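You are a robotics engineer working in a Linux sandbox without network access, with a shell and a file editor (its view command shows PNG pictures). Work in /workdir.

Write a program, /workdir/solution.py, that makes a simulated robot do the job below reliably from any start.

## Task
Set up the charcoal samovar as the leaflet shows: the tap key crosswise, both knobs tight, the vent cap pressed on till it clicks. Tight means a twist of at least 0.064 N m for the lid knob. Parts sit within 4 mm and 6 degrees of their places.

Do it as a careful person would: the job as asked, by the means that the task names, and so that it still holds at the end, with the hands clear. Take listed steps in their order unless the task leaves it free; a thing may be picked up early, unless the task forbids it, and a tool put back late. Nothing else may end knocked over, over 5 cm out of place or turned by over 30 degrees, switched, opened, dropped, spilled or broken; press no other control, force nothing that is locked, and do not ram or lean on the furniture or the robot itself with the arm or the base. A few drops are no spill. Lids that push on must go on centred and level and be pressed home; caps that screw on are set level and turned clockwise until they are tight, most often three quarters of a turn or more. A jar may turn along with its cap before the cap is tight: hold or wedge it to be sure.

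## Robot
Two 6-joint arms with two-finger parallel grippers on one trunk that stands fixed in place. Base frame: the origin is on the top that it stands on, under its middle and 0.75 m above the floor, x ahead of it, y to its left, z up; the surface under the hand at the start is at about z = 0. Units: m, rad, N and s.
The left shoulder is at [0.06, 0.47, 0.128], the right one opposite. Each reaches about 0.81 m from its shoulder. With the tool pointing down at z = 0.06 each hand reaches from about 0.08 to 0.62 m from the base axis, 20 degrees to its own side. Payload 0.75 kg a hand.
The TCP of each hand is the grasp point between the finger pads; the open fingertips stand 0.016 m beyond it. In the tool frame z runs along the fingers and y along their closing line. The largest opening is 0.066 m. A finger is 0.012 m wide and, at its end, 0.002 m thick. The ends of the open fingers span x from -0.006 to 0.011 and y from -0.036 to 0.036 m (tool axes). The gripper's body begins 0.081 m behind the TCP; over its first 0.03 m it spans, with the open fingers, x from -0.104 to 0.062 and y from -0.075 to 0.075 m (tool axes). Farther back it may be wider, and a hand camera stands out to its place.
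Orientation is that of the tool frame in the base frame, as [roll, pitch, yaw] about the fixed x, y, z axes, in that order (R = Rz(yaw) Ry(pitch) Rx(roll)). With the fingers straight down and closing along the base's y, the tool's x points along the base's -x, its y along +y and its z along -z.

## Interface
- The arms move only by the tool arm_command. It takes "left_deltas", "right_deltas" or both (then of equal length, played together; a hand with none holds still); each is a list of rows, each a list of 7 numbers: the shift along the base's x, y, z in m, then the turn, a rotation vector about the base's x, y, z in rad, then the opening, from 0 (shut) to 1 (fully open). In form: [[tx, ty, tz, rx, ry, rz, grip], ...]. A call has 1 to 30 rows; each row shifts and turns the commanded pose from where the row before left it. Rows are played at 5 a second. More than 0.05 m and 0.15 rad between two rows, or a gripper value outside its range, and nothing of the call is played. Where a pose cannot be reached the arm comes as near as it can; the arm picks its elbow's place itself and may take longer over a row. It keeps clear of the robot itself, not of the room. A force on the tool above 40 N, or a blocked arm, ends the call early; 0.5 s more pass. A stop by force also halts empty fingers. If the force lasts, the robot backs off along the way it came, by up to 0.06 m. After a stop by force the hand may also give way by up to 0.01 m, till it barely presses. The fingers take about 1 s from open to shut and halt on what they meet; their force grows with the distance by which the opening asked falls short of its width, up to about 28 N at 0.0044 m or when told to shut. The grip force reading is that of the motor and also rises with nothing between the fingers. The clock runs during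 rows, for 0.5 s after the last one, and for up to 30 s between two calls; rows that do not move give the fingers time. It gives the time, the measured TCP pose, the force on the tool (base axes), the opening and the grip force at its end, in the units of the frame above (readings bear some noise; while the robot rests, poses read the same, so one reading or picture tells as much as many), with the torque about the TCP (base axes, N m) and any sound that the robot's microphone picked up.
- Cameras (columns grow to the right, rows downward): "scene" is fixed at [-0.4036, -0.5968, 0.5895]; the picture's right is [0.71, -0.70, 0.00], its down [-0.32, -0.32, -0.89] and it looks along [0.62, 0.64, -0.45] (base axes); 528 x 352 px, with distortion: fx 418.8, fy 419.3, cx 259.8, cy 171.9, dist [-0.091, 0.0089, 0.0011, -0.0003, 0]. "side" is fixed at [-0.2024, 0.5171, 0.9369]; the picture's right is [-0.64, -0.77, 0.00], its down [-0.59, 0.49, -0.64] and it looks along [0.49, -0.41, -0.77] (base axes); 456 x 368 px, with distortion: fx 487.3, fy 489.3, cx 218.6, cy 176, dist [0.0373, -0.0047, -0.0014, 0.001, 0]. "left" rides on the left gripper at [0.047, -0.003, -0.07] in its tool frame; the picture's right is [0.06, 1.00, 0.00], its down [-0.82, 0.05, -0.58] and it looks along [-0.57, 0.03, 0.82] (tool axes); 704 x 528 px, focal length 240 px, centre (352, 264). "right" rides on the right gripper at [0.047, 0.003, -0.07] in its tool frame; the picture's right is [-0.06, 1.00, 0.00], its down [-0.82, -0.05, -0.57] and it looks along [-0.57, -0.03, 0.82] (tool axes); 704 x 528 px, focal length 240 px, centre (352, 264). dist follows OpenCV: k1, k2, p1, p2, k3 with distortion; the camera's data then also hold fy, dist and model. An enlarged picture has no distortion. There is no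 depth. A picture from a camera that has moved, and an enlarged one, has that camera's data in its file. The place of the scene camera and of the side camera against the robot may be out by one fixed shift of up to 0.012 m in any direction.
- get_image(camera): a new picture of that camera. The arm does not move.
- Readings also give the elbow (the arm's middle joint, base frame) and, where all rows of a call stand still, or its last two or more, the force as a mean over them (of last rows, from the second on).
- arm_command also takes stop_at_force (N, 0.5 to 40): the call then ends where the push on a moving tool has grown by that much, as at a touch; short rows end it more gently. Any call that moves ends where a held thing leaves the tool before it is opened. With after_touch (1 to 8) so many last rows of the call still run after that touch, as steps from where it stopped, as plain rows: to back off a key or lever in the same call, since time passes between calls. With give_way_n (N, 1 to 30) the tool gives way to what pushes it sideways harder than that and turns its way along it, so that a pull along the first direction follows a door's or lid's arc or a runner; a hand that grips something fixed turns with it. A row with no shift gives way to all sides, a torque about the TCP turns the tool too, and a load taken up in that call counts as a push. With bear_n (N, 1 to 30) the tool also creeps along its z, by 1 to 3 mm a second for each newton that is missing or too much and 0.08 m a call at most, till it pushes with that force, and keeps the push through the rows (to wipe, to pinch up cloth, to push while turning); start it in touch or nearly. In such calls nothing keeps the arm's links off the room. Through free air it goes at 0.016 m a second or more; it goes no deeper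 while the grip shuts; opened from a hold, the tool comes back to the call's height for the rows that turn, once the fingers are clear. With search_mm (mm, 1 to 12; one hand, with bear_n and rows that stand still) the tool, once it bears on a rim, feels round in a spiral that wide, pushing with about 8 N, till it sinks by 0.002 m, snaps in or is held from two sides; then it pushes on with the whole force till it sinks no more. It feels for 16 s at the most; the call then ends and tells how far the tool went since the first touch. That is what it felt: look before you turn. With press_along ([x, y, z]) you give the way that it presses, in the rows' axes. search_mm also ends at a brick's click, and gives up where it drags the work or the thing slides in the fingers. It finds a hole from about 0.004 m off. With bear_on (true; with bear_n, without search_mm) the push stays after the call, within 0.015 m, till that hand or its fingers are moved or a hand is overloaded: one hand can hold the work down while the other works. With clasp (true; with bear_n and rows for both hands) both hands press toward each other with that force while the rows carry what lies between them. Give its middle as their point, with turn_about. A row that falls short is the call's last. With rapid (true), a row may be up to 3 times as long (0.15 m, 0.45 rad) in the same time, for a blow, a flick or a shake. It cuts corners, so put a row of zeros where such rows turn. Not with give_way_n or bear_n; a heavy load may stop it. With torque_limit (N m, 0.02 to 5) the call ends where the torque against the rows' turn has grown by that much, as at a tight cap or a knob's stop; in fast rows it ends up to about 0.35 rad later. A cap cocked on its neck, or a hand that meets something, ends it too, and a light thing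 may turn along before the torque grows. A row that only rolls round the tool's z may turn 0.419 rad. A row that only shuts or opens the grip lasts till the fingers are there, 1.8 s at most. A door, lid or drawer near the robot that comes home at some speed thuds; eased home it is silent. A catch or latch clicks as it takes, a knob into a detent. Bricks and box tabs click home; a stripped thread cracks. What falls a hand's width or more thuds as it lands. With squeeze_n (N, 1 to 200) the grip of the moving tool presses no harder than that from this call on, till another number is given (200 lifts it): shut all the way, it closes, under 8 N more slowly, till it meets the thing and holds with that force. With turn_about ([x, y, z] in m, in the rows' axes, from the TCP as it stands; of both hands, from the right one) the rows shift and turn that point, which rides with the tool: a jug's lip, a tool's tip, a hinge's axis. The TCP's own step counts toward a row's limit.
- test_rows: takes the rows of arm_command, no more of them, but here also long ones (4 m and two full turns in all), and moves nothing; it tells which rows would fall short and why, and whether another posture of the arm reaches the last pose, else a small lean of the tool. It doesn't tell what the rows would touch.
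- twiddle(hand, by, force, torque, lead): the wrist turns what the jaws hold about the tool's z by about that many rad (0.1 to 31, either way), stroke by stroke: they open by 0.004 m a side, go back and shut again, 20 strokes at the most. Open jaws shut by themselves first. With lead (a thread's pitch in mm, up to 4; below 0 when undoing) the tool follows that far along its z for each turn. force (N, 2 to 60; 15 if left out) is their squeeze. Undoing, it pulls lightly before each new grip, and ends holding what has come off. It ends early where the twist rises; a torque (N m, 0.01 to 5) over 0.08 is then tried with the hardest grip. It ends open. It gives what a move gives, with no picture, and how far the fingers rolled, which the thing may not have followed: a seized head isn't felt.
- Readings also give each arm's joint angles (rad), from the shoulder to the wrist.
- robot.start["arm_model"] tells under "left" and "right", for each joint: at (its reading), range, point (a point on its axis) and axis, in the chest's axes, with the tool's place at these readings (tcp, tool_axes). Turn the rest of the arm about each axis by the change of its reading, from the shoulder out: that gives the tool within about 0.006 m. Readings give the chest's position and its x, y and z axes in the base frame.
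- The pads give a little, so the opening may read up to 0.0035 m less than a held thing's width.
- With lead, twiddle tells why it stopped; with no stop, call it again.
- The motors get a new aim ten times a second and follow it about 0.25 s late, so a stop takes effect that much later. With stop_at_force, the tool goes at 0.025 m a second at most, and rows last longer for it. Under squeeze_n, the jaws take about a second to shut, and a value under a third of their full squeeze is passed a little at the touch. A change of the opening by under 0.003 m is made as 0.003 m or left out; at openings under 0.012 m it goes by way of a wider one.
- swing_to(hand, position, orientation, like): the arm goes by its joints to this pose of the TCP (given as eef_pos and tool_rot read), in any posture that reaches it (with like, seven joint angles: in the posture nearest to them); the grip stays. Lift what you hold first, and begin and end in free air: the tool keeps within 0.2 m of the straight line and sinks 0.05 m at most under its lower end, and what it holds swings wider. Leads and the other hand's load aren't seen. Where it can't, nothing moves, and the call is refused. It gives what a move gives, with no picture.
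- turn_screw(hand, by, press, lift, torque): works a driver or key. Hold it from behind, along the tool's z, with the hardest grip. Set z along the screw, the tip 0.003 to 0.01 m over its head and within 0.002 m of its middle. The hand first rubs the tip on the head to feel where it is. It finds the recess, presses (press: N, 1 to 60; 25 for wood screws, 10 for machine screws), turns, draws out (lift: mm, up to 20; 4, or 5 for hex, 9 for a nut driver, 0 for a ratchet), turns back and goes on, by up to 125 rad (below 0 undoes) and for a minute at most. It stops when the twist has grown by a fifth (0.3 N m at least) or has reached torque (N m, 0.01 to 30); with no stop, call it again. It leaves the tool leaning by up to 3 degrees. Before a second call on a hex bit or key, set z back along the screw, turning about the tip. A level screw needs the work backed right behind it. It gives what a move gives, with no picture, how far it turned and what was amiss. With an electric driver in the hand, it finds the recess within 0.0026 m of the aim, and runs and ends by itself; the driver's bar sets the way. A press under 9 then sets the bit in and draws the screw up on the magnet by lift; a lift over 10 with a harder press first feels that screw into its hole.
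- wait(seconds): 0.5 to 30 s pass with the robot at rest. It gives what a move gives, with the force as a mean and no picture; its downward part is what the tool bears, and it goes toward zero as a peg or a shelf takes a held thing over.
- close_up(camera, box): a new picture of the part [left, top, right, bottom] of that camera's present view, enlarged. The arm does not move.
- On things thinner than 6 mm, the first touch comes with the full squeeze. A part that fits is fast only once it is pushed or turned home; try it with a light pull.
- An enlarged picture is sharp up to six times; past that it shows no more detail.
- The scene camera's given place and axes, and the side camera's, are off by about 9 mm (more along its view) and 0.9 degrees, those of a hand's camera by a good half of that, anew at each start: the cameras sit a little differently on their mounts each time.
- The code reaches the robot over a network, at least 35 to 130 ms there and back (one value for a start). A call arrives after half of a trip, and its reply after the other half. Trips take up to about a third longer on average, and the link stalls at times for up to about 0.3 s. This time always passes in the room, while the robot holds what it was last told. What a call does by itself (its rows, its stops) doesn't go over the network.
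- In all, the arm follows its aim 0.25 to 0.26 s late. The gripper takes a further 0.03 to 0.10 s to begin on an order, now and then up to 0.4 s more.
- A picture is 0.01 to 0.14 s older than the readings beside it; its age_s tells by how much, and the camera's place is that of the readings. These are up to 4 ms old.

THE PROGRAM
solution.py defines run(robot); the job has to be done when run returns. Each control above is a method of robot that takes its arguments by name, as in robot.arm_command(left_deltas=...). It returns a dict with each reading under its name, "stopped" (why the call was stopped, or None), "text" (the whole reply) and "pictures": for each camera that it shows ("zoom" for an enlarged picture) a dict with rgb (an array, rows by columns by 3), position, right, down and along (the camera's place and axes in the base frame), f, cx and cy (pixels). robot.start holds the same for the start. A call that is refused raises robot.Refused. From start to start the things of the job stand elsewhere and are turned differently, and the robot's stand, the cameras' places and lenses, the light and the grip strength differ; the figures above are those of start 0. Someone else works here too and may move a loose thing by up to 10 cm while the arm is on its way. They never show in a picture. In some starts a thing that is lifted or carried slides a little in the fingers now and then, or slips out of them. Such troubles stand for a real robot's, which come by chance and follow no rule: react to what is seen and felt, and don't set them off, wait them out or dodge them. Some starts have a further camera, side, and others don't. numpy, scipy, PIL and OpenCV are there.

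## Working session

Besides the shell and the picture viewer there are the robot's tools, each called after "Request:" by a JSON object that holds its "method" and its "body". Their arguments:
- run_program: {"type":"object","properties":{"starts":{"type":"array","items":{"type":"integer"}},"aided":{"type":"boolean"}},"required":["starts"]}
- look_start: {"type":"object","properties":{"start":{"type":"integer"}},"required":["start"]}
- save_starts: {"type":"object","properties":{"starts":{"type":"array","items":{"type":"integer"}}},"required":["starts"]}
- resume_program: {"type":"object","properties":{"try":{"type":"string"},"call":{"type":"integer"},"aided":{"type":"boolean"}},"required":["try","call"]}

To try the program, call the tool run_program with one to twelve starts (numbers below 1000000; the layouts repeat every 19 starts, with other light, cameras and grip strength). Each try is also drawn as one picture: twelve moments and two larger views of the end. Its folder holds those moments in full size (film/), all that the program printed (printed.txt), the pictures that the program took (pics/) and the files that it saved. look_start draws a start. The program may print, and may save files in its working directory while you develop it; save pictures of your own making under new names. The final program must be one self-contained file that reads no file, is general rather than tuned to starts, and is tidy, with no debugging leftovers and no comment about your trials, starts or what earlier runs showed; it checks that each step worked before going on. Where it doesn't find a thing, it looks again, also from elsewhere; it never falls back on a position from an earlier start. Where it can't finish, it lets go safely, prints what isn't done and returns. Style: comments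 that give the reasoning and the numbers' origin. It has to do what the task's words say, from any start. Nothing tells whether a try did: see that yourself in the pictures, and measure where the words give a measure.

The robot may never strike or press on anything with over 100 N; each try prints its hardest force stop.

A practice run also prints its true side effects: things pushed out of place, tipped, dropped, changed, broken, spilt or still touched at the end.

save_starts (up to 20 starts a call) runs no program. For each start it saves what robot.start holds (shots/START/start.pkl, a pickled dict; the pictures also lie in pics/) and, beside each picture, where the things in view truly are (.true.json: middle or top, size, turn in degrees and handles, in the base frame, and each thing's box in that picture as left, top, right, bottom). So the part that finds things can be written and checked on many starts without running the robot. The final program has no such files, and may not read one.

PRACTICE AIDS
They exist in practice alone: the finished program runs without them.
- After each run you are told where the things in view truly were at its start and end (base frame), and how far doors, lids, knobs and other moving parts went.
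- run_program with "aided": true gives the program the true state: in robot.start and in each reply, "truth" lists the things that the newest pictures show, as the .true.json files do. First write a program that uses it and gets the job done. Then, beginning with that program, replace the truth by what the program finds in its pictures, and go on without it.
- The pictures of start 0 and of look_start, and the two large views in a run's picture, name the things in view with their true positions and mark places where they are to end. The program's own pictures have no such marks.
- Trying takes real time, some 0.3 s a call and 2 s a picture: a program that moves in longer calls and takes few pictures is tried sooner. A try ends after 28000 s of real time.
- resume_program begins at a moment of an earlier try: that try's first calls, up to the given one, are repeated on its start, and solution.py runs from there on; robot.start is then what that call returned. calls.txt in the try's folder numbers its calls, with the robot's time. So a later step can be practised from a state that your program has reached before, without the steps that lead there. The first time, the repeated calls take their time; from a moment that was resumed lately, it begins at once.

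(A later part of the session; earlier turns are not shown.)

```bash
cd /workdir; cat src/i_hands.py
```

```text
# ---------------------------------------------------------------- taking and setting down

class Hands:
    """Takes parts, sets them down, screws and presses them, all by sight."""

    def __init__(self, body, world, eyes):
        self.body, self.world, self.eyes = body, world, eyes
        self.move = None  # the latest that was begun
        self.seat = None  # where it was to end

    def reach(self, arm, pose):
        """Go to a tool pose by a clear way."""
        q = arm.solve(pose)
        if not np.isfinite(q).all():
            raise Trouble(f"the {arm.name} arm can't reach there")
        self.eyes.go(arm, q)

    def sight(self, arm, part):
        """The part as this arm's own camera sees it from close by: what is left of the arm's errors drops out."""
        view = self.eyes.picture(arm, framed([part]))
        others = self.world.blinds(part.name)
        seen = fit(part, [view], others, (3, 2, 1), doubt=(0.7 * MM, 0.5 * DEG, 0.5 * DEG))
        log(' sight', part.name, between(part.pose, seen.pose) * 1e3, agreement(seen, [view], others).mean())
        if agreement(seen, [view], others).mean() < 0.35:
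            keep([view], [seen])
            raise Trouble(f"the {part.name} is no longer where it was")
        return seen

    def clasp(self, arm, part, grasp, gap):
        """Close the fingers on a part. Returns it, with its pose in the tool frame."""
        body, back = self.body, shift(0, 0, -Station.BACK)
        body.grip(arm, gap)
        self.reach(arm, part.pose @ grasp @ back)
        body.settle(arm, part.pose @ grasp @ back)
        part = self.sight(arm, part)
        if body.glide(arm, part.pose @ grasp):
            body.settle(arm, part.pose @ grasp)
        elif np.linalg.norm(between(arm.tool(), part.pose @ grasp)[:3]) > 3.5 * MM:
            raise Trouble(f"the fingers met something on their way to the {part.name}")
        log(' at', between(arm.tool(), part.pose @ grasp) * 1e3)
        held = inv(arm.tool()) @ part.pose
        body.grip(arm, 0)
        log(' gap', arm.gap * 1e3)
        return part.at(shift(0, -apply(held, part.centre)[1], 0) @ held)  # the jaws centre it

    def withdraw(self, arm, gap):
        """Open the fingers and draw them back."""
        if arm.held:
            self.world.things[arm.held.name] = arm.held.at(arm.tool() @ arm.held.pose)
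            arm.held = None
        self.body.grip(arm, gap)
        self.body.glide(arm, arm.tool() @ shift(0, 0, -Station.BACK), last=5 * MM)

    def take(self, move):
        arm, part, self.move, self.body.clicked = move.arm, move.part, move, False
        self.eyes.park(self.body.other(arm))
        held = self.clasp(arm, part, move.grasp, move.gaps[0])
        if not -5 * MM < arm.gap - move.width < 2 * MM:
            raise Trouble(f"the {part.name} wasn't gripped")
        arm.held = held
        del self.world.things[part.name]

    def measure(self, arm, seat, rises):
        """See, with both hands' cameras, how the part sits in the fingers and where its seat is."""
        other, held = self.body.other(arm), arm.held
        if not self.holds():
            raise Trouble(f"the {held.name} has slipped out of the fingers")
        # If it has slid, it has likely sunk, or swung about the line between the pads.
        pads = shift(2.5 * MM, 0, 8 * MM)
        guesses = [held.at(shift(0, 0, -sink * MM) @ arm.tool() @ pads @ about(1, swing * DEG) @ inv(pads) @ held.pose)
                   for sink in (0, 10, 20) for swing in (0, -12, 12, -24, 24, -36, 36)]
        shown = [guesses[0], held.at(seat.pose(self.world))]
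        own = self.eyes.picture(arm, framed(shown))
        views = [own] + self.eyes.look(shown, rises, [other], [own])
        self.eyes.park(other)
        seen, merit = self.eyes.locate(guesses, seat.base, views)
        if merit < 0.36:
            raise Trouble(f"the {held.name} isn't in the hand as it should be")
        arm.held = seen.at(inv(arm.tool()) @ seen.pose)

    def put(self, move, seat):
        """Set the held part down in its seat, and let go only once it is seen to be well on its way in."""
        body, world, arm = self.body, self.world, move.arm
        spin = inv(seat.pose(world)) @ move.goal

        def tool(height):
            goal = shift(0, 0, height) @ seat.pose(world) @ spin
            if arm.held.round:  # how it is spun in the hand doesn't matter
                goal = goal @ about(2, yaw_of(move.grasp @ arm.held.pose))
            return goal @ inv(arm.held.pose)

        for height in (seat.rise + 0.02, seat.rise + 0.01):  # stop well above, in case it has slid on the way
            if world.clearance(arm, arm.solve(tool(height)), held=arm.held)[0] > 0.006:
                self.reach(arm, tool(height))
                self.measure(arm, seat, (20,))
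                break
        self.reach(arm, tool(seat.rise))
        for _ in range(3):
            body.settle(arm, tool(seat.depth + 0.007), arm.held.pose, within=1 * MM)
            self.measure(arm, seat, (20, 20))
            body.settle(arm, tool(seat.depth + 0.004), arm.held.pose)
            log(' hover', between(arm.tool() @ arm.held.pose, tool(seat.depth + 0.004) @ arm.held.pose) * 1e3)
            try:
                # It ends just short of the seat: pushing on the parts below would shift them.
                body.glide(arm, tool(0.5 * MM), arm.held.pose, stride=3 * MM)
                log(' down', between(arm.tool() @ arm.held.pose, tool(0) @ arm.held.pose) * 1e3)
                self.measure(arm, seat, (20,))
                miss = inv(seat.pose(world) @ spin) @ arm.tool() @ arm.held.pose
                off = spin[:3, :3] @ miss[:3, 3]
                log(' miss', off * 1e3, tilt_of(miss) / DEG)
                if off[2] < max(seat.depth - 8 * MM, 4 * MM) and np.hypot(*off[:2]) < 5 * MM:
                    return self.withdraw(arm, move.gaps[1])
            finally:
                if self.holds():
                    height = tool(seat.depth + 0.007)[2, 3] - arm.tool()[2, 3]
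                    body.glide(arm, shift(0, 0, height) @ arm.tool(), arm.held.pose, stride=4 * MM)
        raise Trouble(f"the {arm.held.name} doesn't go in")

    def holds(self):
        return self.move and self.move.arm.held and self.move.arm.gap > 0.3 * self.move.width

    def let_go(self):
        """After a mishap: set what is held down where it came from, and get both hands clear."""
        body, world, move = self.body, self.world, self.move
        if self.holds():
            # Fingers that have just lost their part need time to shut and show it. Taken for full,
            # they would go down into the fallen part and catch it from inside as they open.
            for _ in range(2):
                body.grip(move.arm, 0)
        if self.holds():
            arm, origin = move.arm, move.part.pose
            tool = origin @ inv(arm.held.pose)
            if world.clearance(arm, arm.solve(tool), graze=3.5 * MM)[0] < 0:  # it has swung too far to lie as it did
                tool = origin @ move.grasp
                tool = shift(origin[:3, 3] - (tool @ arm.held.pose)[:3, 3]) @ tool
            self.reach(arm, shift(0, 0, move.lift) @ tool)
            body.settle(arm, shift(0, 0, move.lift) @ tool, arm.held.pose)
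            body.glide(arm, tool, arm.held.pose, stride=3 * MM)
            self.withdraw(arm, move.gaps[0])
        for arm in body.arms:
            if arm.held:  # it has slipped out, and will have fallen about straight down: on its seat or on the table
                lost, arm.held = arm.held.at(arm.tool() @ arm.held.pose), None
                over = lost.pose[:3, 3] - self.seat.pose(world)[:3, 3]
                seated = np.hypot(*over[:2]) < 0.015
                fall = over[2] if seated else lost.middle[2] - world.floor - lost.centre[2] - 0.008
                world.things[lost.name] = lost.at(shift(0, 0, -fall) @ lost.pose, rough=not seated)
            if world.clearance(arm, arm.q, alone=True)[0] < 0.008:
                self.withdraw(arm, arm.gap + 0.012)

    def give_up(self):
        """Leave nothing in the hands. A part that can't go back is lowered till it rests on something."""
        with contextlib.suppress(Trouble, self.body.robot.Refused):
            self.let_go()
        if self.holds():
            arm = self.move.arm
            height = apply(arm.tool() @ arm.held.pose, arm.held.skin(5 * MM))[:, 2].min() - self.world.floor
            self.body.glide(arm, shift(0, 0, -height) @ arm.tool(), arm.held.pose, stride=6 * MM)
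            self.withdraw(arm, self.move.gaps[0])

    def carry(self, move, seat):
        arm, self.seat = move.arm, seat
        self.take(move)
        if not self.body.glide(arm, shift(0, 0, move.lift) @ arm.tool(), arm.held.pose, last=6 * MM):
            raise Trouble(f"the {move.part.name} doesn't come up")
        self.put(move, seat)

    def rake(self, part, arm, tool, stroke):
        """Draw a part along the table with the shut fingertips."""
        body, above = self.body, 0.025 * UP
        self.eyes.park(body.other(arm))
        body.grip(arm, 0.03)
        self.reach(arm, shift(stroke + above) @ tool)
        tool = shift(self.sight(arm, part).middle - part.middle) @ tool
        body.grip(arm, 0)
        body.settle(arm, shift(above) @ tool)
        for step in (0 * UP, stroke, stroke + above):
            body.glide(arm, shift(step) @ tool, stride=4 * MM)
            log(' rake', between(arm.tool(), shift(step) @ tool) * 1e3)
        self.world.things[part.name] = part.at(shift(0.8 * stroke) @ part.pose, rough=True)

    def swivel(self, part, angle):
        """Turn a part about its axis where it stands."""
        grasps = Grasps(part)
        move = best_move(*[stations(self.world, grasps, part.pose @ about(2, a), 0) for a in (0, angle)])
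        if not move:
            raise Trouble(f"no grasp turns the {part.name}")
        arm = move.arm
        log('swivel', arm.name, move.cost, 'lean', np.arccos(-move.grasp[2, 2]) / DEG, np.array(move.gaps) * 1e3)
        self.take(move)
        try:
            held = arm.held.pose
            self.body.glide(arm, arm.tool() @ held @ about(2, angle) @ inv(held), held, last=1 * MM)
        finally:
            self.withdraw(arm, move.gaps[0])

    @contextlib.contextmanager
    def steadied(self, part):
        """While one hand holds the samovar's handle, the other, nearer to the part, may work on it.

        The samovar is light and tall: 1.5 N sideways at its lid tip it over.
        """
        body, worker = self.body, self.eyes.nearer(part.middle)
        holder = body.other(worker)
        self.eyes.park(worker)
        grasp, gap = handle_grasp(self.world, holder)
        try:
            self.clasp(holder, self.world.things[SAMOVAR.name], grasp, gap)
            if not 0.011 < holder.gap < 0.019:
                raise Trouble("the samovar's handle wasn't gripped")
            yield worker
        finally:
            if np.linalg.norm(worker.tool()[:3, 3] - part.middle) < 0.045:
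                if worker.gap > 0.004:
                    body.grip(worker, 0.036)
                q = np.r_[plumb(worker, worker.tool()[:3, 3] + 0.028 * UP)[:5], worker.q[5]]
                body.glide(worker, worker.tool(q), last=5 * MM)
            if self.world.clearance(holder, holder.q, alone=True)[0] < 0.015:
                self.withdraw(holder, gap)

    def hover(self, arm, part, height, roll):
        """Point the open hand down at a part on the lid from above. Returns the joint angles that
        put the TCP at this height over its underside."""
        def posture(part, height):
            return np.r_[plumb(arm, apply(part.pose, [0, 0, height]))[:5], roll]

        self.body.grip(arm, 0.04)
        self.eyes.go(arm, posture(part, height + 0.025))
        self.body.settle(arm, arm.tool(posture(part, height + 0.025)))
        return posture(self.sight(arm, part), height)

    def screw(self, knob):
        """Turn a knob that stands on its stud till it is tight."""
        body = self.body

        def stroke(first, last, pace, twist):
            body.grip(arm, 0.031)
            body.roll(arm, first, 0.28)
            goal = arm.tool(np.r_[q[:5], first])
            if (abs(between(arm.tool(), goal)) > [1 * MM, 1 * MM, 2.5 * MM, 1 * DEG, 1 * DEG, 3 * DEG]).any():
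                body.settle(arm, goal, within=1 * MM)
            if not 0.02 < body.grip(arm, 0) < 0.027:
                raise Trouble(f"the {knob.name} isn't between the fingers")
            at = between(arm.tool(q), arm.tool())[:3] * 1e3  # DEV
            body.bear(arm, 10)  # more than the shoulder's friction hides, so that the lid isn't lifted
            stopped = body.roll(arm, last, pace, torque_limit=twist)
            log('  stroke', body.robot.n, arm.q[5] - first, body.reply[arm.name + '_ft_torque'][2], bool(stopped), at, between(arm.tool(q), arm.tool())[:3] * 1e3, tilt_of(arm.tool() @ DOWN) / DEG, arm.gap * 1e3)
            if not stopped:
                body.bear(arm, -10)
            return stopped

        with self.steadied(knob) as arm:
            low, high = stroke_range(self.world, arm, knob)
            middle = (low + high) / 2
            q = self.hover(arm, knob, 0.031, middle)
            body.glide(arm, arm.tool(q))
            # The knob runs freely for four turns. Its twist rises over the last half radian, to 0.1 N m,
            # and then it stops dead; the pads slip at 0.2 N m, before the thread comes to harm.
            turned = 0
            while not (stroke(low, high, 0.1, 0.05) and stroke(middle - 0.3, middle + 0.3, 0.025, 0.12)):
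                turned += high - low
                if turned > 45:
                    raise Trouble(f"the {knob.name} doesn't get tight")

    def press(self, cap):
        """Press the cap, which stands on the vent, with the shut fingertips till it clicks."""
        body = self.body
        with self.steadied(cap) as arm:
            q = self.hover(arm, cap, 0.022 + 0.016, plumb(arm, cap.middle)[5])
            touch = arm.tool(q) @ shift(-2.5 * MM, 0, 0)
            body.grip(arm, 0)
            for _ in range(3):
                body.glide(arm, shift(3 * MM * UP) @ touch)
                body.settle(arm, shift(3 * MM * UP) @ touch)
                body.glide(arm, touch)
                self.push(arm, touch)
                if body.clicked:
                    break

    def push(self, arm, touch):
        """Push down harder and harder till there is a click, and straight: a cap that is dragged sideways jams."""
        body, force = self.body, 0
        # Only the shoulder is to move. The other joints go to the middle of their bands, where they hold best.
        arm.gauge()
        slack = np.array([0.0, 1, 0, 0, 0, 0])
        body.insist(arm, [arm.aim + 0.85 * (slack - arm.slack) * arm.band(arm.q)])
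        arm.slack = slack
        while not body.clicked and force < 24 and arm.force < 31:  # it takes about 10 N
            off = between(touch, arm.tool())[:3]
            log('  press', force, off * 1e3, arm.force)
            if np.hypot(*off[:2]) > 3 * MM or off[2] < -4 * MM:  # the fingers are sliding off
                break
            if np.hypot(*off[:2]) > 1 * MM:
                body.step(arm, np.r_[0, 0, 0, np.linalg.solve(arm.jacobian(arm.q)[:2, 3:5], -0.6 * off[:2]), 0], 1)
            body.bear(arm, 3)
            force += 3
        log('  pressed', force, between(touch, arm.tool())[:3] * 1e3, arm.force)
        body.bear(arm, -force)
```

```bash
cd /workdir; cat src/j_job.py src/f_world.py
```

```text
# ---------------------------------------------------------------- the job

KNOBS = [KNOB.at(np.eye(4), "first knob"), KNOB.at(np.eye(4), "second knob")]
LID_TOP = 0.011

# Where each part rests when it is merely set down. A knob then stands 3.5 mm over the lid.
SEATS = {
    KEY.name: Seat(SAMOVAR.name, (-SOCKET, 0, 0.093), 0.024),
    LID.name: Seat(SAMOVAR.name, (0, 0, 0.179), 0.047),
    KNOBS[0].name: Seat(LID.name, (0, -STUD, LID_TOP + 0.0035), 0.007),
    KNOBS[1].name: Seat(LID.name, (0, STUD, LID_TOP + 0.0035), 0.007),
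    CAP.name: Seat(LID.name, (-VENT, 0, LID_TOP + 0.0015), 0.0075),
    CROWN.name: Seat(SAMOVAR.name, (0, 0, 0.208), 0.026),
    POT.name: Seat(CROWN.name, (0, 0, 0.032), 0.007),
    POT_LID.name: Seat(POT.name, (0, 0, 0.0683), 0.0067)}
# Fingers round the key's collar would meet the socket, so they let it slide down the second half of its way.
HALFWAY = Seat(SAMOVAR.name, (-SOCKET, 0, 0.104), 0.013)


class Job:
    """The leaflet's steps, each checked by sight before the next begins."""

    # Well within the 4 mm and 6 degrees that are asked for, and well over what the pictures can be off.
    SHIFT, HEIGHT, TILT, TURN = 3 * MM, 3.4 * MM, 3.5 * DEG, 2.5 * DEG

    def __init__(self, body, world):
        self.body, self.world = body, world
        self.eyes = Eyes(body, world)
        self.hands = Hands(body, world, self.eyes)
        self.found = {}  # where each part lay at first
        # How far these stand off the samovar's axis (x, y). With the teapot lid's, their play adds up to 4.5 mm.
        self.offsets = {CROWN.name: np.zeros(2), POT.name: np.zeros(2)}
        self.steps = [
            ("find the parts", self.begin, None),
            ("put the tap key in crosswise", self.install, KEY.name),
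            ("put the ring lid on", self.install, LID.name),
            ("screw the first knob tight", self.tighten, KNOBS[0].name),
            ("set the ring lid straight", self.install, LID.name),  # it turns a little with each knob
            ("screw the second knob tight", self.tighten, KNOBS[1].name),
            ("set the ring lid straight again", self.install, LID.name),
            ("press the vent cap on", self.click, CAP.name),
            ("see that the ring lid is still straight", self.close, LID.name),
            ("put the crown on", self.install, CROWN.name),
            ("put the teapot on", self.install, POT.name),
            ("put the teapot's lid on", self.cover, POT_LID.name),
            ("see that the tap key is still crosswise", self.install, KEY.name)]

    def begin(self, _):
        self.eyes.take_stock([LID, CROWN, POT, POT_LID, KEY, *KNOBS, CAP])
        things = self.world.things
        for knob, found in zip(KNOBS, sorted([things[knob.name] for knob in KNOBS], key=lambda knob: knob.middle[1])):
            things[knob.name] = knob.at(found.pose)  # each goes on the stud at its own side
        self.found = {name: thing.pose for name, thing in things.items()}

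    def miss(self, name):
        """The pose of a part as seen from its seat; None if it isn't thereabouts."""
        world, seat = self.world, SEATS[name]
        part = world.things[name]
        if part.rough or np.linalg.norm(part.pose[:3, 3] - seat.pose(world)[:3, 3]) > 0.03:
            return None
        guesses = [part.at(part.pose @ T) for T in about(2, np.arange(0, part.symmetry, 15) * DEG)]
        seen, merit = self.eyes.locate(guesses, seat.base, self.eyes.look_round(part, (40, 25, 25)), spin=True)
        if merit < SURE:
            return None
        world.things[name] = seen
        if seat.base == LID.name:
            # A stud under a part is hidden, but the part shows how far the lid has turned:
            # it can't stand upright within 10 mm of the stud unless it is on it.
            lid = world.things[LID.name]
            place = apply(inv(lid.pose), seen.pose[:3, 3])
            angle = wrap(np.arctan2(place[1], place[0]) - np.arctan2(seat.offset[1], seat.offset[0]))
            if abs(angle) * STUD < 0.0095 and tilt_of(seen.pose) < self.TILT:
                log(' lid turned', angle / DEG)
                world.things[LID.name] = lid.at(lid.pose @ about(2, angle))
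        miss = inv(seat.pose(world)) @ seen.pose
        log('check', name, miss[:3, 3] * 1e3, tilt_of(miss) / DEG, 0 if part.round else yaw_of(miss) / DEG)
        return miss

    def flaw(self, name):
        """How far a part is turned from right in its seat; None if it isn't seated."""
        for first in (True, False):  # a second look costs less than taking a part up for nothing
            miss, part = self.miss(name), self.world.things[name]
            if miss is None:
                if first:
                    self.eyes.recount(name)
                    self.eyes.find(name)
                continue
            own = (apply(miss, part.centre) - part.centre)[:2]  # a fit is surest of the middle
            total = own + self.offsets.get(SEATS[name].base, 0)
            if name in self.offsets:
                self.offsets[name] = total
            log(' offsets', own * 1e3, total * 1e3)
            if (max(np.hypot(*own), np.hypot(*total)) < self.SHIFT and miss[2, 3] < self.HEIGHT
                    and tilt_of(miss) < min(self.TILT, self.SHIFT / part.radius)):
                return 0 if part.round else wrap(yaw_of(miss) * 360 / part.symmetry) * part.symmetry / 360
        return None

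    def seat(self, name):
        """Where to aim with a part: it uses some of its play to make up for the offset of what it stands on."""
        if name == KEY.name and tilt_of(self.world.things[name].pose) > 60 * DEG:
            return HALFWAY
        seat = SEATS[name]
        below = self.offsets.get(seat.base, np.zeros(2))
        return Seat(seat.base, seat.offset, seat.depth, -unit(below) * min(np.hypot(*below) / 2, 0.8 * MM))

    def bring(self, name, seat):
        """Carry a part to a seat, or to a spot on the board if it needs another grasp for that."""
        world, part = self.world, self.world.things[name]
        cornered = part.radius < 0.025 and TRUNK.distance(apply(part.pose, part.skin(3 * MM))).min() < 0
        if cornered and (way := raking(world, part)):  # there the fingers couldn't get well round it
            self.hands.rake(part, *way)
            return
        move, final = plan(world, part, seat.pose(world), seat.rise)
        log(move.part.name, move.width * 1e3, move.goal[:3, 3] * 1e3, move.arm.name, final, move.cost, 'lean', np.arccos(-move.grasp[2, 2]) / DEG, np.array(move.gaps) * 1e3)
        world.tried.append(move.part.pose @ move.grasp)
        self.hands.carry(move, seat if final else self.rest(move.goal))

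    def rest(self, pose):
        return Seat(BOARD.name, (inv(self.world.things[BOARD.name].pose) @ pose)[:3, 3], 0)

    def install(self, name):
        """See to it that a part is in its seat and the right way round."""
        for _ in range(8):
            turned = self.flaw(name)
            if turned is None:
                self.bring(name, self.seat(name))
            elif abs(turned) > self.TURN:
                self.hands.swivel(self.world.things[name], -turned)
            else:
                return
        raise Trouble(f"the {name} doesn't stay in its place")

    def fasten(self, name, height):
        """From now on the part is one with the lid."""
        things = self.world.things
        lid = things[LID.name]
        things[LID.name] = lid.joined(things.pop(name).at(lid.pose @ shift(*SEATS[name].offset[:2], height)))

    def tighten(self, name):
        self.install(name)
        self.hands.screw(self.world.things[name])
        miss = self.miss(name)
        if miss is None or miss[2, 3] > -0.002:
            raise Trouble(f"the {name} has stopped short of the lid")
        self.fasten(name, LID_TOP)

    def click(self, name):
        self.install(name)
        if not self.body.clicked:
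            self.hands.press(self.world.things[name])
        if not self.body.clicked:  # a click can go unheard, but it takes the cap 1 mm lower than it stood
            miss = self.miss(name)
            if miss is None or miss[2, 3] > -0.85 * MM:
                raise Trouble(f"the {name} doesn't click")
        self.fasten(name, LID_TOP + 0.001)

    def close(self, name):
        """From now on the lid is one with the samovar: with its knobs it is the better landmark from above."""
        self.install(name)
        things = self.world.things
        things[SAMOVAR.name] = things[SAMOVAR.name].joined(things.pop(name))

    def cover(self, name):
        """Put the teapot's lid on. If the teapot has turned meanwhile, the lid comes off again to free its neck."""
        self.install(name)
        turned = self.flaw(POT.name)
        if turned is None or abs(turned) > self.TURN + 1.5 * DEG:
            self.bring(name, self.rest(self.found[name]))
            raise Trouble("the teapot has shifted")

    def attempt(self, step, name):
        """Do a step; after a mishap, look at things afresh and begin it again. Tells if it got done."""
        for tries in range(6):
            try:
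                if tries and name:
                    self.hands.let_go()
                    self.eyes.review()
                    base, things = SEATS[name].base, self.world.things
                    if base in SEATS and things[name].middle[2] < things[base].middle[2]:
                        self.install(base)
                step(name)
                return True
            except (Trouble, self.body.robot.Refused) as trouble:
                print("Mishap:", trouble)
        return False

    def work(self, first=0):
        for k, (what, step, name) in list(enumerate(self.steps))[first:]:
            if not self.attempt(step, name):
                print("Not done:", "; ".join(what for what, _, _ in self.steps[k:]))
                with contextlib.suppress(Trouble, self.body.robot.Refused):
                    self.hands.give_up()
                break
            print("Done:", what)
            save(self.body, self.world, f's{k + 1}', found=self.found)
        for arm in self.body.arms:
            with contextlib.suppress(Trouble, self.body.robot.Refused):
                self.eyes.park(arm)


def run(robot):
    body = Body(Counting(robot))
    Job(body, World(body.arms)).work()


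# ---------------------------------------------------------------- keeping clear of things

class World:
    """Where things are, as last seen, and ways for an arm between them."""

    ROOM = 0.019  # kept free on the way: a moving arm strays from its line by up to half of this
    FAR = 0.025   # greater distances aren't worked out

    def __init__(self, arms):
        self.arms = arms
        self.things = {}
        self.floor = 0.0
        self.tried = []  # the tool poses at which parts have been reached for
        self.random = np.random.default_rng(0)

    def scene(self, *without):
        """All that stands about or is held, except the things with these names."""
        held = [arm.held.at(arm.tool() @ arm.held.pose) for arm in self.arms if arm.held]
        return [thing for thing in [*self.things.values(), *held] if thing.name not in without]

    def imagine(self, *things):
        """The world as it would be with these things there."""
        twin = copy.copy(self)
        twin.things = {**self.things, **{thing.name: thing for thing in things}}
        return twin

    def blinds(self, *without):
        """All that can block a view of the other things."""
        return self.scene("board", *without) + [TRUNK] + [ARM_FOOT.at(shift(a.shoulder)) for a in self.arms]

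    def loose(self, *without):
        """The parts that still lie about, except those with these names."""
        return [thing for thing in self.scene(*without) if thing.grips and thing.middle[2] < self.floor + 0.1]

    def clearance(self, arm, qs, gap=None, held=None, without=(), alone=False, graze=0):
        """For each posture, how far the arm and what it holds stay from everything else.

        What a light touch can't upset counts as graze farther off.
        """
        qs = np.atleast_2d(qs)
        result = np.full(len(qs), -1.0)
        valid = np.flatnonzero(np.isfinite(qs).all(1))
        for first in range(0, len(valid), 200):
            some = valid[first:first + 200]
            result[some] = self.room(arm, qs[some], arm.gap if gap is None else gap, held, without, alone, graze)
        return result

    def room(self, arm, qs, gap, held, without, alone, graze):
        elbow, wrist, tool = (arm.base(arm.errors) @ T for T in arm.chain(qs + arm.errors[:6]))
        fine = [finger_points(gap)]
        if held:
            fine.append(apply(held.pose, held.skin(max(4 * MM, held.radius / 8))))
        hand = np.vstack([*fine, PALM_POINTS]) @ tool[:, :3, :3].transpose(0, 2, 1) + tool[:, None, :3, 3]
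        elbow, wrist = elbow[:, None, :3, 3], wrist[:, None, :3, 3]
        share = np.linspace(0, 1, 10)[:, None]
        links = np.hstack([elbow + share * (wrist - elbow), elbow + 0.45 * share * (arm.shoulder - elbow)])
        other = self.arms[arm is self.arms[0]]
        obstacles = [(thing, -graze * (thing.name in (BOARD.name, STAND.name, TRUNK.name)))
                     for thing in [*self.scene(*without, arm.held and arm.held.name), TRUNK]]
        obstacles += [(ARM_FOOT.at(shift(a.shoulder)), 0.01) for a in self.arms]
        if not alone:
            obstacles += [(thing, 0.02) for thing in arm_things(other, other.q, other.gap)]
        least = np.full(len(qs), self.FAR)
        # Fingers are drawn exactly, the palm only by its edges and the links by their axes.
        count = sum(map(len, fine))
        for points, pad in ((hand[:, :count], 0), (hand[:, count:], 0.008), (links, 0.045)):
            flat = points.reshape(-1, 3)
            low, high = flat.T.copy().min(1), flat.T.copy().max(1)
            room = flat[:, 2] - self.floor + graze
            for thing, extra in obstacles:
                limit = self.FAR + pad + extra
                if np.linalg.norm(np.clip(thing.middle, low, high) - thing.middle) < thing.radius + limit:
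                    room = np.minimum(room, thing.distance(flat, limit) - extra)
            least = np.minimum(least, room.reshape(len(qs), -1).min(1) - pad)
        # The hand keeps off its own forearm. If it has drifted nearer than that, it may still leave.
        return np.where(arm.fold(qs) > min(0.04, arm.fold(arm.q) - 2 * MM), least, -1.0)

    def route(self, arm, goal):
        """Corners of a clear joint-space way to the goal: straight, over the top, or by a search."""
        ends = np.array([arm.q, goal])
        tight = self.clearance(arm, ends, held=arm.held) - 1.5 * MM

        def tipped(qs):
            return np.arccos((arm.tool(qs) @ arm.held.pose)[:, 2, 2].min().clip(-1, 1))

        def clear(a, b):
            qs = np.linspace(a, b, int(abs(b - a) @ [45, 45, 40, 15, 18, 9]) + 2)
            # Near a tight end the way need only grow roomier.
            need = (tight + 0.04 * np.linalg.norm(qs[:, None] - ends, axis=2)).min(1).clip(max=self.ROOM)
            if arm.held and arm.held.name == POT.name and tipped(qs) > tipped(ends) + 30 * DEG:
                return False  # a teapot is carried about upright
            return all((self.clearance(arm, qs[k::3], held=arm.held) >= need[k::3]).all() for k in range(3))

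        def shortened(path):
            for last in range(len(path) - 1, 1, -1):
                if clear(path[0], path[last]):
                    return [path[last]] + shortened(path[last:])
            return [path[1]] + shortened(path[1:]) if len(path) > 1 else []

        if clear(*ends):
            return [goal]
        for height in (0.12, 0.2, 0.3, 0.36, 0.42):
            raised = [arm.solve(shift(0, 0, max(height - T[2, 3], 0)) @ T) for T in arm.tool(ends)]
            path = [ends[0], *[q for q in raised if np.isfinite(q).all()], goal]
            if all(clear(a, b) for a, b in zip(path, path[1:])):
                return shortened(path)
        trees = [[[ends[0]]], [[goal]]]  # each branch is a whole way from its root
        for attempt in range(600):
            grown, far = trees[attempt % 2], trees[1 - attempt % 2]
            q = self.random.normal(ends[0] + self.random.random() * (goal - ends[0]), 0.5).clip(arm.low, arm.high)
            branch = min(grown, key=lambda way: np.linalg.norm(way[-1] - q))
            q = branch[-1] + (q - branch[-1]) * min(1, self.random.uniform(0.1, 0.6) / np.linalg.norm(q - branch[-1]))
            if clear(branch[-1], q):
                grown.append(branch + [q])
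                meets = min(far, key=lambda way: np.linalg.norm(way[-1] - q))
                if clear(q, meets[-1]):
                    path = grown[-1] + meets[::-1]
                    return shortened(path[::-1] if attempt % 2 else path)
        raise Trouble(f"the {arm.name} arm has no clear way")
```

```bash
cd /workdir; ls runs/054_start399; sed -n 1845,1866p runs/054_start399/calls.txt | cut -c1-420; cat dev/devlib.py
```

```text
calls.txt
film
film.png
k1.pkl
k10.pkl
k10t.pkl
k11.pkl
k11t.pkl
k12.pkl
k12t.pkl
k13.pkl
k13t.pkl
k14.pkl
k14t.pkl
k15.pkl
k15t.pkl
k16.pkl
k16t.pkl
k17.pkl
k17t.pkl
k18.pkl
k18t.pkl
k19.pkl
k19t.pkl
k1t.pkl
k2.pkl
k20.pkl
k20t.pkl
k21.pkl
k21t.pkl
k22.pkl
k22t.pkl
k23.pkl
k23t.pkl
k24.pkl
k24t.pkl
k25.pkl
k25t.pkl
k26.pkl
k26t.pkl
k27.pkl
k27t.pkl
k28.pkl
k28t.pkl
k29.pkl
k29t.pkl
k2t.pkl
k3.pkl
k30.pkl
k30t.pkl
k31.pkl
k31t.pkl
k32.pkl
k32t.pkl
k33.pkl
k33t.pkl
k34.pkl
k34t.pkl
k35.pkl
k35t.pkl
k36.pkl
k36t.pkl
k37.pkl
k37t.pkl
k38.pkl
k38t.pkl
k39.pkl
k39t.pkl
k3t.pkl
k4.pkl
k40.pkl
k40t.pkl
k41.pkl
k41t.pkl
k42.pkl
k42t.pkl
k43.pkl
k43t.pkl
k44.pkl
k44t.pkl
k4t.pkl
k5.pkl
k5t.pkl
k6.pkl
k6t.pkl
k7.pkl
k7t.pkl
k8.pkl
k8t.pkl
k9.pkl
k9t.pkl
log.txt
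pics
printed.txt
s1.state
s10.state
s11.state
s2.state
s3.state
s4.state
s5.state
s6.state
s7.state
s8.state
s9.state
solution.py
1845 3242.1 s arm_command
1846 3243.8 s arm_command
1847 3245.4 s arm_command
1848 3247.0 s arm_command
1849 3248.3 s arm_command
1850 3249.5 s arm_command
1851 3250.1 s test_rows
1852 3256.8 s arm_command
1853 3256.9 s test_rows
1854 3259.0 s arm_command
1855 3259.1 s close_up
1856 3260.1 s test_rows
1857 3264.7 s arm_command
1858 3264.9 s close_up
1859 3265.0 s test_rows
1860 3269.6 s arm_command
1861 3270.0 s test_rows
1862 3271.2 s arm_command
1863 3272.4 s arm_command
1864 3272.7 s test_rows
1865 3273.9 s arm_command
1866 3275.1 s arm_command
import glob
for _f in sorted(glob.glob('/workdir/src/*.py')): exec(compile(open(_f).read(),_f,'exec'))
np.set_printoptions(precision=2,suppress=True,linewidth=200)
import pickle,os,sys,time
def save_views(views,path):
    pickle.dump([dict(arm=v.arm.name,rgb=v.rgb,focal=v.focal,centre=v.centre,q=v.q,post=[(a.name,q,g) for a,q,g in v.postures],errors={a.name:a.errors for a,_,_ in v.postures}) for v in views],open(path,'wb'))
def load_views(path,s=0):
    st=pickle.load(open(f'/workdir/shots/{s%19}/start.pkl','rb')); A={n:Arm(n,st) for n in('left','right')}; out=[]
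    for d in pickle.load(open(path,'rb')):
        for n in A: A[n].errors=d['errors'][n]
        v=View.__new__(View); v.arm=A[d['arm']]; v.rgb,v.focal,v.centre,v.q=d['rgb'],d['focal'],d['centre'],d['q']; v.postures=[(A[n],q,g) for n,q,g in d['post']]
        v.smooth=cv2.GaussianBlur(v.rgb,(0,0),.8); v.place(); out.append(v)
    return list(A.values()),out
def truth(s):
    import json
    T={}
    for f in glob.glob(f'/workdir/shots/{s%19}/pics/*.true.json'):
        d=json.load(open(f))
        for t in (d if isinstance(d,list) else d['things']): T[(t['name'],tuple(t['centre']))]=t
    return list(T.values())
def recast(arms,views):
    for arm in arms:
        grey=np.log(np.median([v.smooth[400:460,150:200] for v in views if v.arm is arm],(0,1,2))+8); arm.cast=grey-grey.mean()
NAMES={'samovar':'charcoal samovar','tap key':'tap key','ring lid':'ring lid','knob':'lid knob','vent cap':'steam vent cap','crown':'samovar crown','teapot':'small teapot','teapot lid':'small teapot lid'}
def versus(t,T,off=0):
    n=NAMES[t.name.replace('left ','').replace('right ','').replace('second ','').replace('first ','')]; sk=t.skin(.003); c=apply(t.pose,(sk.min(0)+sk.max(0))/2)-off
    b=min([x for x in T if x['name']==n],key=lambda x:np.linalg.norm(x['centre']-c)); return (c-b['centre'])*1e3,round(tilt_of(t.pose)/DEG),b['tilt'],round(wrap(yaw_of(t.pose)-(b['yaw']+90)*DEG)/DEG)
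PARTS=dict(lid=LID,crown=CROWN,pot=POT,potlid=POT_LID,key=KEY,knob1=KNOB,knob2=KNOB,cap=CAP,samovar=SAMOVAR,board=BOARD)
PROTO={t.name:t for t in (SAMOVAR,BOARD,STAND,KEY,LID,KNOB,CAP,CROWN,POT,POT_LID)}
def proto(n): return PROTO['knob' if 'knob' in n else n]
def log(*a): print(*[np.round(x,1) if isinstance(x,np.ndarray) else round(float(x),2) if isinstance(x,(float,np.floating)) else x for x in a],flush=True)
TRACE=[0]
def trace(*a):
    if TRACE[0]: log(*a)
_K=[0]
def keep(views,things):
    _K[0]+=1; save_views(views,f'k{_K[0]}.pkl'); pickle.dump(([(t.name,t.pose) for t in things],[v.pose for v in views]),open(f'k{_K[0]}t.pkl','wb'))
class Counting:
    def __init__(s,robot,start=None,n=0): s._r=robot; s.start=start or robot.start; s.n=n; s.Refused=robot.Refused
    def __getattr__(s,k):
        f=getattr(s._r,k)
        def g(**a):
            r=f(**a); s.n+=1
            if k not in('close_up','get_image','test_rows'):
                if 'out of reach' in r['text']: print('   #',s.n,[l for l in r['text'].split('\n') if 'out of reach' in l])
                t=' | '.join(l for l in r.get('text','').split('chest axes')[-1].split('\n')[1:] if 'so far' not in l)
                if t and 'twist' not in t and 'torque' not in t: print('   #',s.n,k,t[:160].replace('\n',' | '),flush=True)
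            return r
        return g
def joined(l): return [('knob' if s.radius>.016 else 'vent cap',s.at[:3,3]) for s in l.solids[4:]] if l else []
def save(b,w,tag,**extra):
    pickle.dump(dict(n=b.robot.n,start={k:v for k,v in b.robot.start.items() if k!='pictures'},floor=w.floor,things={n:t.pose for n,t in w.things.items() if n!='leaflet'},solids={n:w.things[n].solids for n in ('ring lid','samovar') if n in w.things},
      leaflet=np.vstack(w.things['leaflet'].solids[0].ends) if 'leaflet' in w.things else None,extra=extra,
      arms=[{**{k:getattr(a,k) for k in('errors','cast','q','gap','aim','slack','opening','sure')},'held':a.held and (a.held.name,a.held.pose)} for a in b.arms]),open(tag+'.state','wb')); print('saved',tag,'at call',b.robot.n,'t',b.reply['time_s'],flush=True)
def restore(robot,path):
    d=pickle.load(open(path,'rb')); b=Body(Counting(robot,d['start'],d['n']) if robot else type('R',(),dict(start=d['start']))); w=World(b.arms); w.floor=d['floor']
    for a,x in zip(b.arms,d['arms']):
        for k,v in x.items(): setattr(a,k,v)
        if a.held: a.held=proto(a.held[0]).at(a.held[1],a.held[0])
    w.things={n:proto(n).at(p,n) for n,p in d['things'].items()}
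    for n,o in d.get('joined',[]): l=w.things['ring lid']; w.things['ring lid']=l.joined(PROTO[n].at(l.pose@shift(o)))
    for n,so in d.get('solids',{}).items(): t=w.things[n]; w.things[n]=Thing(n,so,t.colour,t.tilts/DEG,t.grips,t.symmetry).at(t.pose)
    if d['leaflet'] is not None: w.things['leaflet']=Thing('leaflet',[Hull(d['leaflet']/MM)])
    return b,w,d['extra']
def pic_views(run,nums,arms,gap=.066):
    """views rebuilt from a run's pictures (other arm taken as parked)"""
    import json
    from PIL import Image
    out=[]
    for n in nums:
        f=(glob.glob(f'{run}/pics/{n:03d}_*.png')+glob.glob(f'{run}/pics/{n}_*.png'))[0]; d=json.load(open(f[:-3]+'json')); d=d.get('camera',d) if isinstance(d.get('camera'),dict) else d
        p=dict(d,rgb=np.array(Image.open(f).convert('RGB'))); C=np.eye(4); C[:3]=np.transpose([p[k] for k in("right","down","along","position")])
        name=[x for x in('left','right') if x in os.path.basename(f) or x==d.get('of') or x==d.get('camera') or x in str(d.get('name',''))]
        best=None
        for a in arms:
            if name and a.name not in name: continue
            z=copy.copy(a); z.errors=np.zeros(17); z.low=z.low-.19; z.high=z.high+.06; q=z.solve(C@inv(Arm.CAMERA[a.name]))
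            if np.isfinite(q).all() and (best is None or np.linalg.norm(a.shoulder-C[:3,3])<np.linalg.norm(best[0].shoulder-C[:3,3])): best=(a,q)
        a,q=best; o=arms[a is arms[0]]; a.q=q; a.gap=gap; o.q=Eyes.REST*o.mirror; out.append(View(a,o,p))
    return out
def pic_numbers(run,kind): return sorted(int(os.path.basename(f).split('_')[0]) for k in kind for f in glob.glob(f'{run}/pics/*_{k}.png') if not os.path.basename(f).startswith('000'))

def captruth(b):
    if 'truth' not in b.reply: return ''
    T=b.robot.get_image(camera='scene')['truth']
    return [(t['name'][-3:],[round(x*1e3) for x in t['centre']],t['tilt']) for t in T if t['name'] in('steam vent cap','charcoal samovar')]

LOGFILE=1
import builtins
def print(*a,**k):
    with open('log.txt','a') as f: builtins.print(*a,file=f)
    if str(a[0]).startswith(('Mishap','Not done')) or 'run' not in sys._getframe(0).f_globals.get('_IN',''): builtins.print(*[str(x)[:150] for x in a] if 'run' in globals().get('_IN','') else a,flush=True)
_run=run
def run(robot):
    globals()['_IN']='run'; _run(robot)
```

```bash
cd /workdir; cat src/g_eyes.py; grep -n "def leeway" -A32 src/*.py
```

```text
# ---------------------------------------------------------------- looking

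def framed(things):
    """Points round these things, with a margin, for a close-up to show."""
    points = np.vstack([apply(thing.pose, thing.skin(thing.radius / 3)) for thing in things])
    out = points - points.mean(0)
    return points + 0.3 * out + 0.008 * unit(out)


class Eyes:
    """Takes pictures with the hand cameras and keeps the world up to date."""

    # Postures of the left arm (the right one's are their mirror images) that show every spot of the
    # table at least four times and bend each joint enough to tell its error from the others'.
    SURVEY = np.array([
        [-1.57, 0.25, 1.09, 0.71, 1.72, -1.29], [-0.73, 0.16, 1.23, -0.75, 1.77, -1.32],
        [-0.85, 0.27, 0.91, 0.42, 1.94, -1.88], [-1.13, -0.68, 1.70, -0.20, 1.65, -1.78],
        [0.05, -0.25, 1.41, -0.29, 1.98, -1.64], [0.16, -0.65, 2.52, -0.94, 1.53, -1.24],
        [-1.40, -0.75, 2.22, 0.09, 1.69, -0.17], [-1.67, -0.01, 1.52, 0.09, 1.97, 0.28],
        [-1.69, 0.02, 1.80, 0.14, 1.56, 1.77], [-1.50, 0.19, 1.18, 0.71, 1.61, 1.62],
        [-1.48, -0.74, 1.88, 0.46, 1.79, 1.35], [-0.01, 0.06, 1.30, -0.84, 1.97, 1.40],
        [0.17, -0.44, 2.39, -0.90, 1.81, 1.79], [-0.13, -0.72, 2.60, -0.88, 0.92, 1.73]])
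    REST = np.array([-0.3, -0.7, 1.85, 0, 1.75, 0])  # folded up beside its foot, out of the way

    def __init__(self, body, world):
        self.body, self.world = body, world

    def go(self, arm, q):
        self.body.follow(arm, self.world.route(arm, q))

    def park(self, arm):
        q = self.REST * arm.mirror
        if abs(arm.q - q).max() > 0.1:
            self.go(arm, q)

    def nearer(self, point):
        return min(self.body.arms, key=lambda arm: np.linalg.norm(arm.shoulder - point))

    def picture(self, arm, points=None):
        """The whole view of the arm's camera, or a close-up of these points."""
        if points is None:
            picture = self.body.robot.get_image(camera=arm.name)["pictures"][arm.name]
        else:
            pixels = wide_pixels(arm.tool() @ arm.mount(), points)
            low, high = pixels.min(0), pixels.max(0)
            # A sixth of the picture's width is as far as enlarging helps.
            half = np.array([4, 3]) * np.clip(((high - low) / [8, 6]).max(), 14.75, 88)
            middle = np.clip((low + high) / 2, half, [704, 528] - half)
            picture = self.body.robot.close_up(
                camera=arm.name, box=[*map(float, middle - half), *map(float, middle + half)])["pictures"]["zoom"]
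        return View(arm, self.body.other(arm), picture)

    def viewpoint(self, arm, points, rise, earlier=()):
        """A posture from which the arm's camera sees these points well.

        It looks down at about the angle rise, and from as far round from the earlier views as it
        can. Returns how good it is and the posture.
        """
        random, count = self.world.random, 4000
        middle = (points.min(0) + points.max(0)) / 2
        nearest = max(0.13, 2.2 * np.linalg.norm(points - middle, axis=1).max())
        away = nearest + random.uniform(0, 0.16, count)
        slope = np.clip(rise + random.normal(0, 12 * DEG, count), 0, 88 * DEG)
        ways = around(np.cos(slope), random.uniform(-np.pi, np.pi, count), np.sin(slope))
        # The fingers fill the lower half of the picture, so aim with a spot in the upper half.
        cameras = (about(2, np.arctan2(ways[:, 1], ways[:, 0])) @ about(1, -np.pi / 2 - slope)
                   @ about(2, random.uniform(-np.pi, np.pi, count))
                   @ about(0, -random.uniform(14, 32, count) * DEG) @ about(1, random.uniform(-25, 25, count) * DEG))
        cameras[:, :3, 3] = middle + away[:, None] * ways
        tools = cameras @ inv(arm.mount())
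        qs = arm.solve(tools)
        # The calibration holds best with the hand pointing down, as in the survey.
        cost = ((away - nearest) / 0.15 + abs(slope - rise) / (30 * DEG) + 0.1 * abs(qs - arm.q).sum(1)
                + 1.5 * np.maximum(0, tools[:, 2, 2] + 0.7) + arm.strain(qs))
        for view in earlier:
            cost += 2.5 * (ways @ unit(view.eye - middle)) ** 4
        order = np.argsort(cost)[:min(400, np.isfinite(cost).sum())]
        things = self.world.scene(arm.held and arm.held.name)
        other = self.body.other(arm)
        best = (np.inf, None)
        for some in np.array_split(order, 16):
            if len(some) and cost[some[0]] < best[0]:
                for k in some[self.world.clearance(arm, qs[some], held=arm.held) > 0.024]:
                    if cost[k] < best[0]:
                        blocking = things + arm_things(arm, qs[k], arm.gap)[:2] + arm_things(other, other.q, other.gap)
                        seen = in_sight(points, cameras[k], blocking)
                        best = min(best, (cost[k] + 5 * (1 - seen.mean()), qs[k]), key=lambda pair: pair[0])
        return best

    def look(self, things, rises, arms, earlier=()):
        """Close-ups of these things from several sides."""
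        views = list(earlier)
        points = np.vstack([apply(t.pose, t.skin(t.radius / 3)) for t in things])
        for rise in rises:
            (_, q), arm = min([(self.viewpoint(arm, points, rise * DEG, views), arm) for arm in arms],
                              key=lambda choice: choice[0][0])
            if q is not None:
                self.go(arm, q)
                views.append(self.picture(arm, framed(things)))
        return views[len(earlier):]

    def look_round(self, thing, rises):
        """Close-ups of a thing by the nearer hand, with the other out of the way."""
        arm = self.nearer(thing.middle)
        self.park(self.body.other(arm))
        return self.look([thing], rises, [arm])

    def survey(self, postures=SURVEY):
        views = []
        for arm in self.body.arms:
            self.park(self.body.other(arm))
            for q in postures * arm.mirror:
                if self.world.clearance(arm, q)[0] > 0.01:
                    self.go(arm, q)
                    views.append(self.picture(arm))
        return views

    def take_stock(self, parts):
        """Calibrate the arms, then find the leaflet, the samovar, the board and these parts."""
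        world, arms = self.world, self.body.arms
        # Till something is known, stay out of the room that the job's things could take up.
        world.things = {"unknown": Thing("unknown", [
            block((140, 800), (-250, 250), (0, 255)), block((340, 800), (-600, 600), (0, 265)),
            block((-100, 800), (-350, 350), (0, 100)), block((150, 800), (-600, 600), (0, 100))])}
        views = self.survey()
        self.park(arms[1])
        leaflet = leaning_board(calibrate(arms, views))
        world.things = {leaflet.name: leaflet} if leaflet else {}
        samovar = self.spot(SAMOVAR, views)
        board = BOARD.at(samovar.pose @ shift(-0.035, 0, 0))
        board = fit(board, views, [samovar, *world.blinds()], (20, 12, 6, 3, 2))
        level = shift(*board.pose[:2, 3], samovar.pose[2, 3]) @ about(2, yaw_of(board.pose))
        world.floor = level[2, 3] - 0.008
        for thing in (samovar, BOARD.at(level), STAND.at(level)):
            world.things[thing.name] = thing
        for part in parts:
            world.things[part.name] = self.sightings(part, views)[0]
        for part in sorted(parts, key=lambda part: -world.things[part.name].middle[1]):
            self.find(part.name)

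    def spot(self, samovar, views):
        """The samovar, wherever these views of the table show it. Only its brass stands higher than 0.1 m."""
        others = self.world.blinds(samovar.name)
        place = Votes(views, BRASS, others, (0, -0.4, 0.1), (0.6, 0.4, 0.26), 0.008).peaks(0.075, 1)[0]
        samovar = samovar.at(shift(*place, 0.008))
        views = clearest(samovar, views, others, 8)
        samovar = fit(samovar, views, others, (25, 18, 12, 8, 5, 3), samovar.solids[:1], (15 * MM, 1 * DEG, 1 * DEG))
        samovar = spun(samovar, views[:5], others)
        if agreement(samovar, views, others, blur=0.8 * MM).mean() < 0.35:
            raise Trouble("the samovar isn't to be seen")
        return samovar.at(levelled(samovar.pose, samovar.centre))

    def sightings(self, part, views):
        """Where the part's colour shows in these views apart from what is known; likeliest first."""
        floor = self.world.floor
        votes = Votes(views, part.colour, self.world.blinds(part.name, STAND.name), (-0.1, -0.5, floor),
                      (0.65, 0.5, floor + 2 * part.centre[2] + 0.03), np.clip(part.radius / 12, 3 * MM, 10 * MM))
        guesses = [votes.guess(part, place, floor) for place in votes.peaks(part.radius, 5)]
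        return [thing for _, thing in sorted(guesses, key=lambda guess: -guess[0])]

    def inspect(self, guess):
        """The part, exactly, if it lies about where it is guessed to."""
        world = self.world
        world.things[guess.name] = guess
        views = self.look_round(guess, (70, 45, 45))
        span = 0.012 + 0.2 * guess.radius
        ground = max(world.floor + 0.005, apply(guess.pose, guess.skin(0.005))[:, 2].min() - 0.004)
        guesses = [guess, *ways_to_lie(guess, guess.middle[:2], ground)]
        thing, merit = recognise(guesses, views, world.blinds(guess.name), (span, span, 0.007))
        log(' inspect', thing.name, thing.middle * 1e3, tilt_of(thing.pose) / DEG, merit)
        return thing if merit > SURE else None

    def locate(self, guesses, base, views, spin=False):
        """A part and how sure that is, measured against the thing (named) that it sits on or is to go on.

        Each picture is first shifted so that it agrees on that thing, so the arms' errors drop out.
        The first guess is the likely one.
        """
        world, part = self.world, guesses[0]
        if base != BOARD.name:
            others = [*world.blinds(base, part.name), part]
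            tilt = FIXED if base == SAMOVAR.name else 1 * DEG
            anchor = fit(world.things[base], views, others, (4, 3, 2, 1.2), doubt=(2 * MM, tilt, 1 * DEG))
            for view in views:
                there = fit(anchor, [view], others, (1.5, 1), doubt=(0.7 * MM, FIXED, FIXED))
                view.shift(anchor.pose @ inv(there.pose))
            log(' base', base, between(world.things[base].pose, anchor.pose) * 1e3, agreement(anchor, views, others).mean())
            if agreement(anchor, views, others).mean() < 0.37:
                keep(views, [anchor])
                raise Trouble(f"the {base} is no longer where it was")
            world.things[base] = anchor
        seen, merit = part, 0
        for some in (guesses[:1], guesses):
            if merit < 0.55:
                found = recognise(some, views, world.blinds(part.name), (0.009, 0.009, 0.007), spin)
                seen, merit = max((seen, merit), found, key=lambda pair: pair[1])
        log(' locate', part.name, between(part.pose, seen.pose) * 1e3, merit)
        keep(views, [world.things[base], seen])
        return seen, merit

    def review(self):
        """Look at the samovar again in case it was pushed. What sits on it has gone with it."""
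        world = self.world
        old = world.things[SAMOVAR.name]
        views, others = self.look_round(old, (35, 35, 35)), world.blinds(old.name)
        new = search([old], views, others, (0.03, 0.03, 0))[0]
        new = fit(new, views, others, (8, 5, 3, 2, 1.2), doubt=(10 * MM, FIXED, 15 * DEG))
        log('review', between(old.pose, new.pose) * 1e3, agreement(new, views, others).mean())
        keep(views, [new])
        if agreement(new, views, others).mean() < 0.33:
            new = self.spot(old, self.survey())
        for thing in list(world.things.values()):
            if thing is old or (thing.grips and thing.middle[2] > world.floor + 0.1):
                world.things[thing.name] = thing.at(new.pose @ inv(old.pose) @ thing.pose)

    def find(self, name):
        """Look closely at a part; if it isn't where it was, look for it everywhere."""
        world = self.world
        last = world.things[name]
        thing = self.inspect(last)
        for _ in range(2):
            if not thing:
                guesses = self.sightings(last, self.survey())
                thing = next(filter(None, map(self.inspect, guesses[:3])), None)
        if not thing:
            raise Trouble(f"the {name} isn't to be seen")
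        world.things[name] = thing
        return thing

    def recount(self, *without):
        """Someone may have moved a part, even into a hand's way. Find again any that isn't seen in its place."""
        parts = self.world.loose(*without)
        views = self.survey(self.SURVEY[3:4]) if parts else []
        for part in parts:
            # In whole views the agreement is over 0.4 where a part is, and up to 0.3 beside it.
            log(' recount', part.name, agreement(part, views, self.world.blinds(part.name), blur=1 * MM).mean()) if agreement(part, views, self.world.blinds(part.name), blur=1 * MM).mean() < 0.42 else 0  # DEV
            if agreement(part, views, self.world.blinds(part.name), blur=1 * MM).mean() < 0.37:
                self.find(part.name)
src/c_parts.py:76:def leeway(arm, aims, gap):
src/c_parts.py-77-    """How much nearer to its trunk the robot would let the hand come. It goes by the aims, errors and all."""
src/c_parts.py-78-    points = np.vstack([finger_points(gap), PALM_POINTS])
src/c_parts.py-79-    return np.array([TRUNK.distance(apply(pose, points), 0.02).min() - 2.5 * MM if np.hypot(*pose[:2, 3]) < 0.25
src/c_parts.py-80-                     else 0.02 for pose in arm.nominal(aims)])
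src/c_parts.py-81-
src/c_parts.py-82-
src/c_parts.py-83-def arm_things(arm, q, gap):
src/c_parts.py-84-    """The arm as things that block a way or a view, fingers first."""
src/c_parts.py-85-    elbow, wrist, tool = arm.base(arm.errors) @ arm.chain(q + arm.errors[:6])
src/c_parts.py-86-    return [FINGERS[0].at(tool @ shift(0, gap / 2, 0)), FINGERS[1].at(tool @ shift(0, -gap / 2, 0)),
src/c_parts.py-87-            PALM.at(tool), LINK.at(wrist), LINK.at(elbow)]
```

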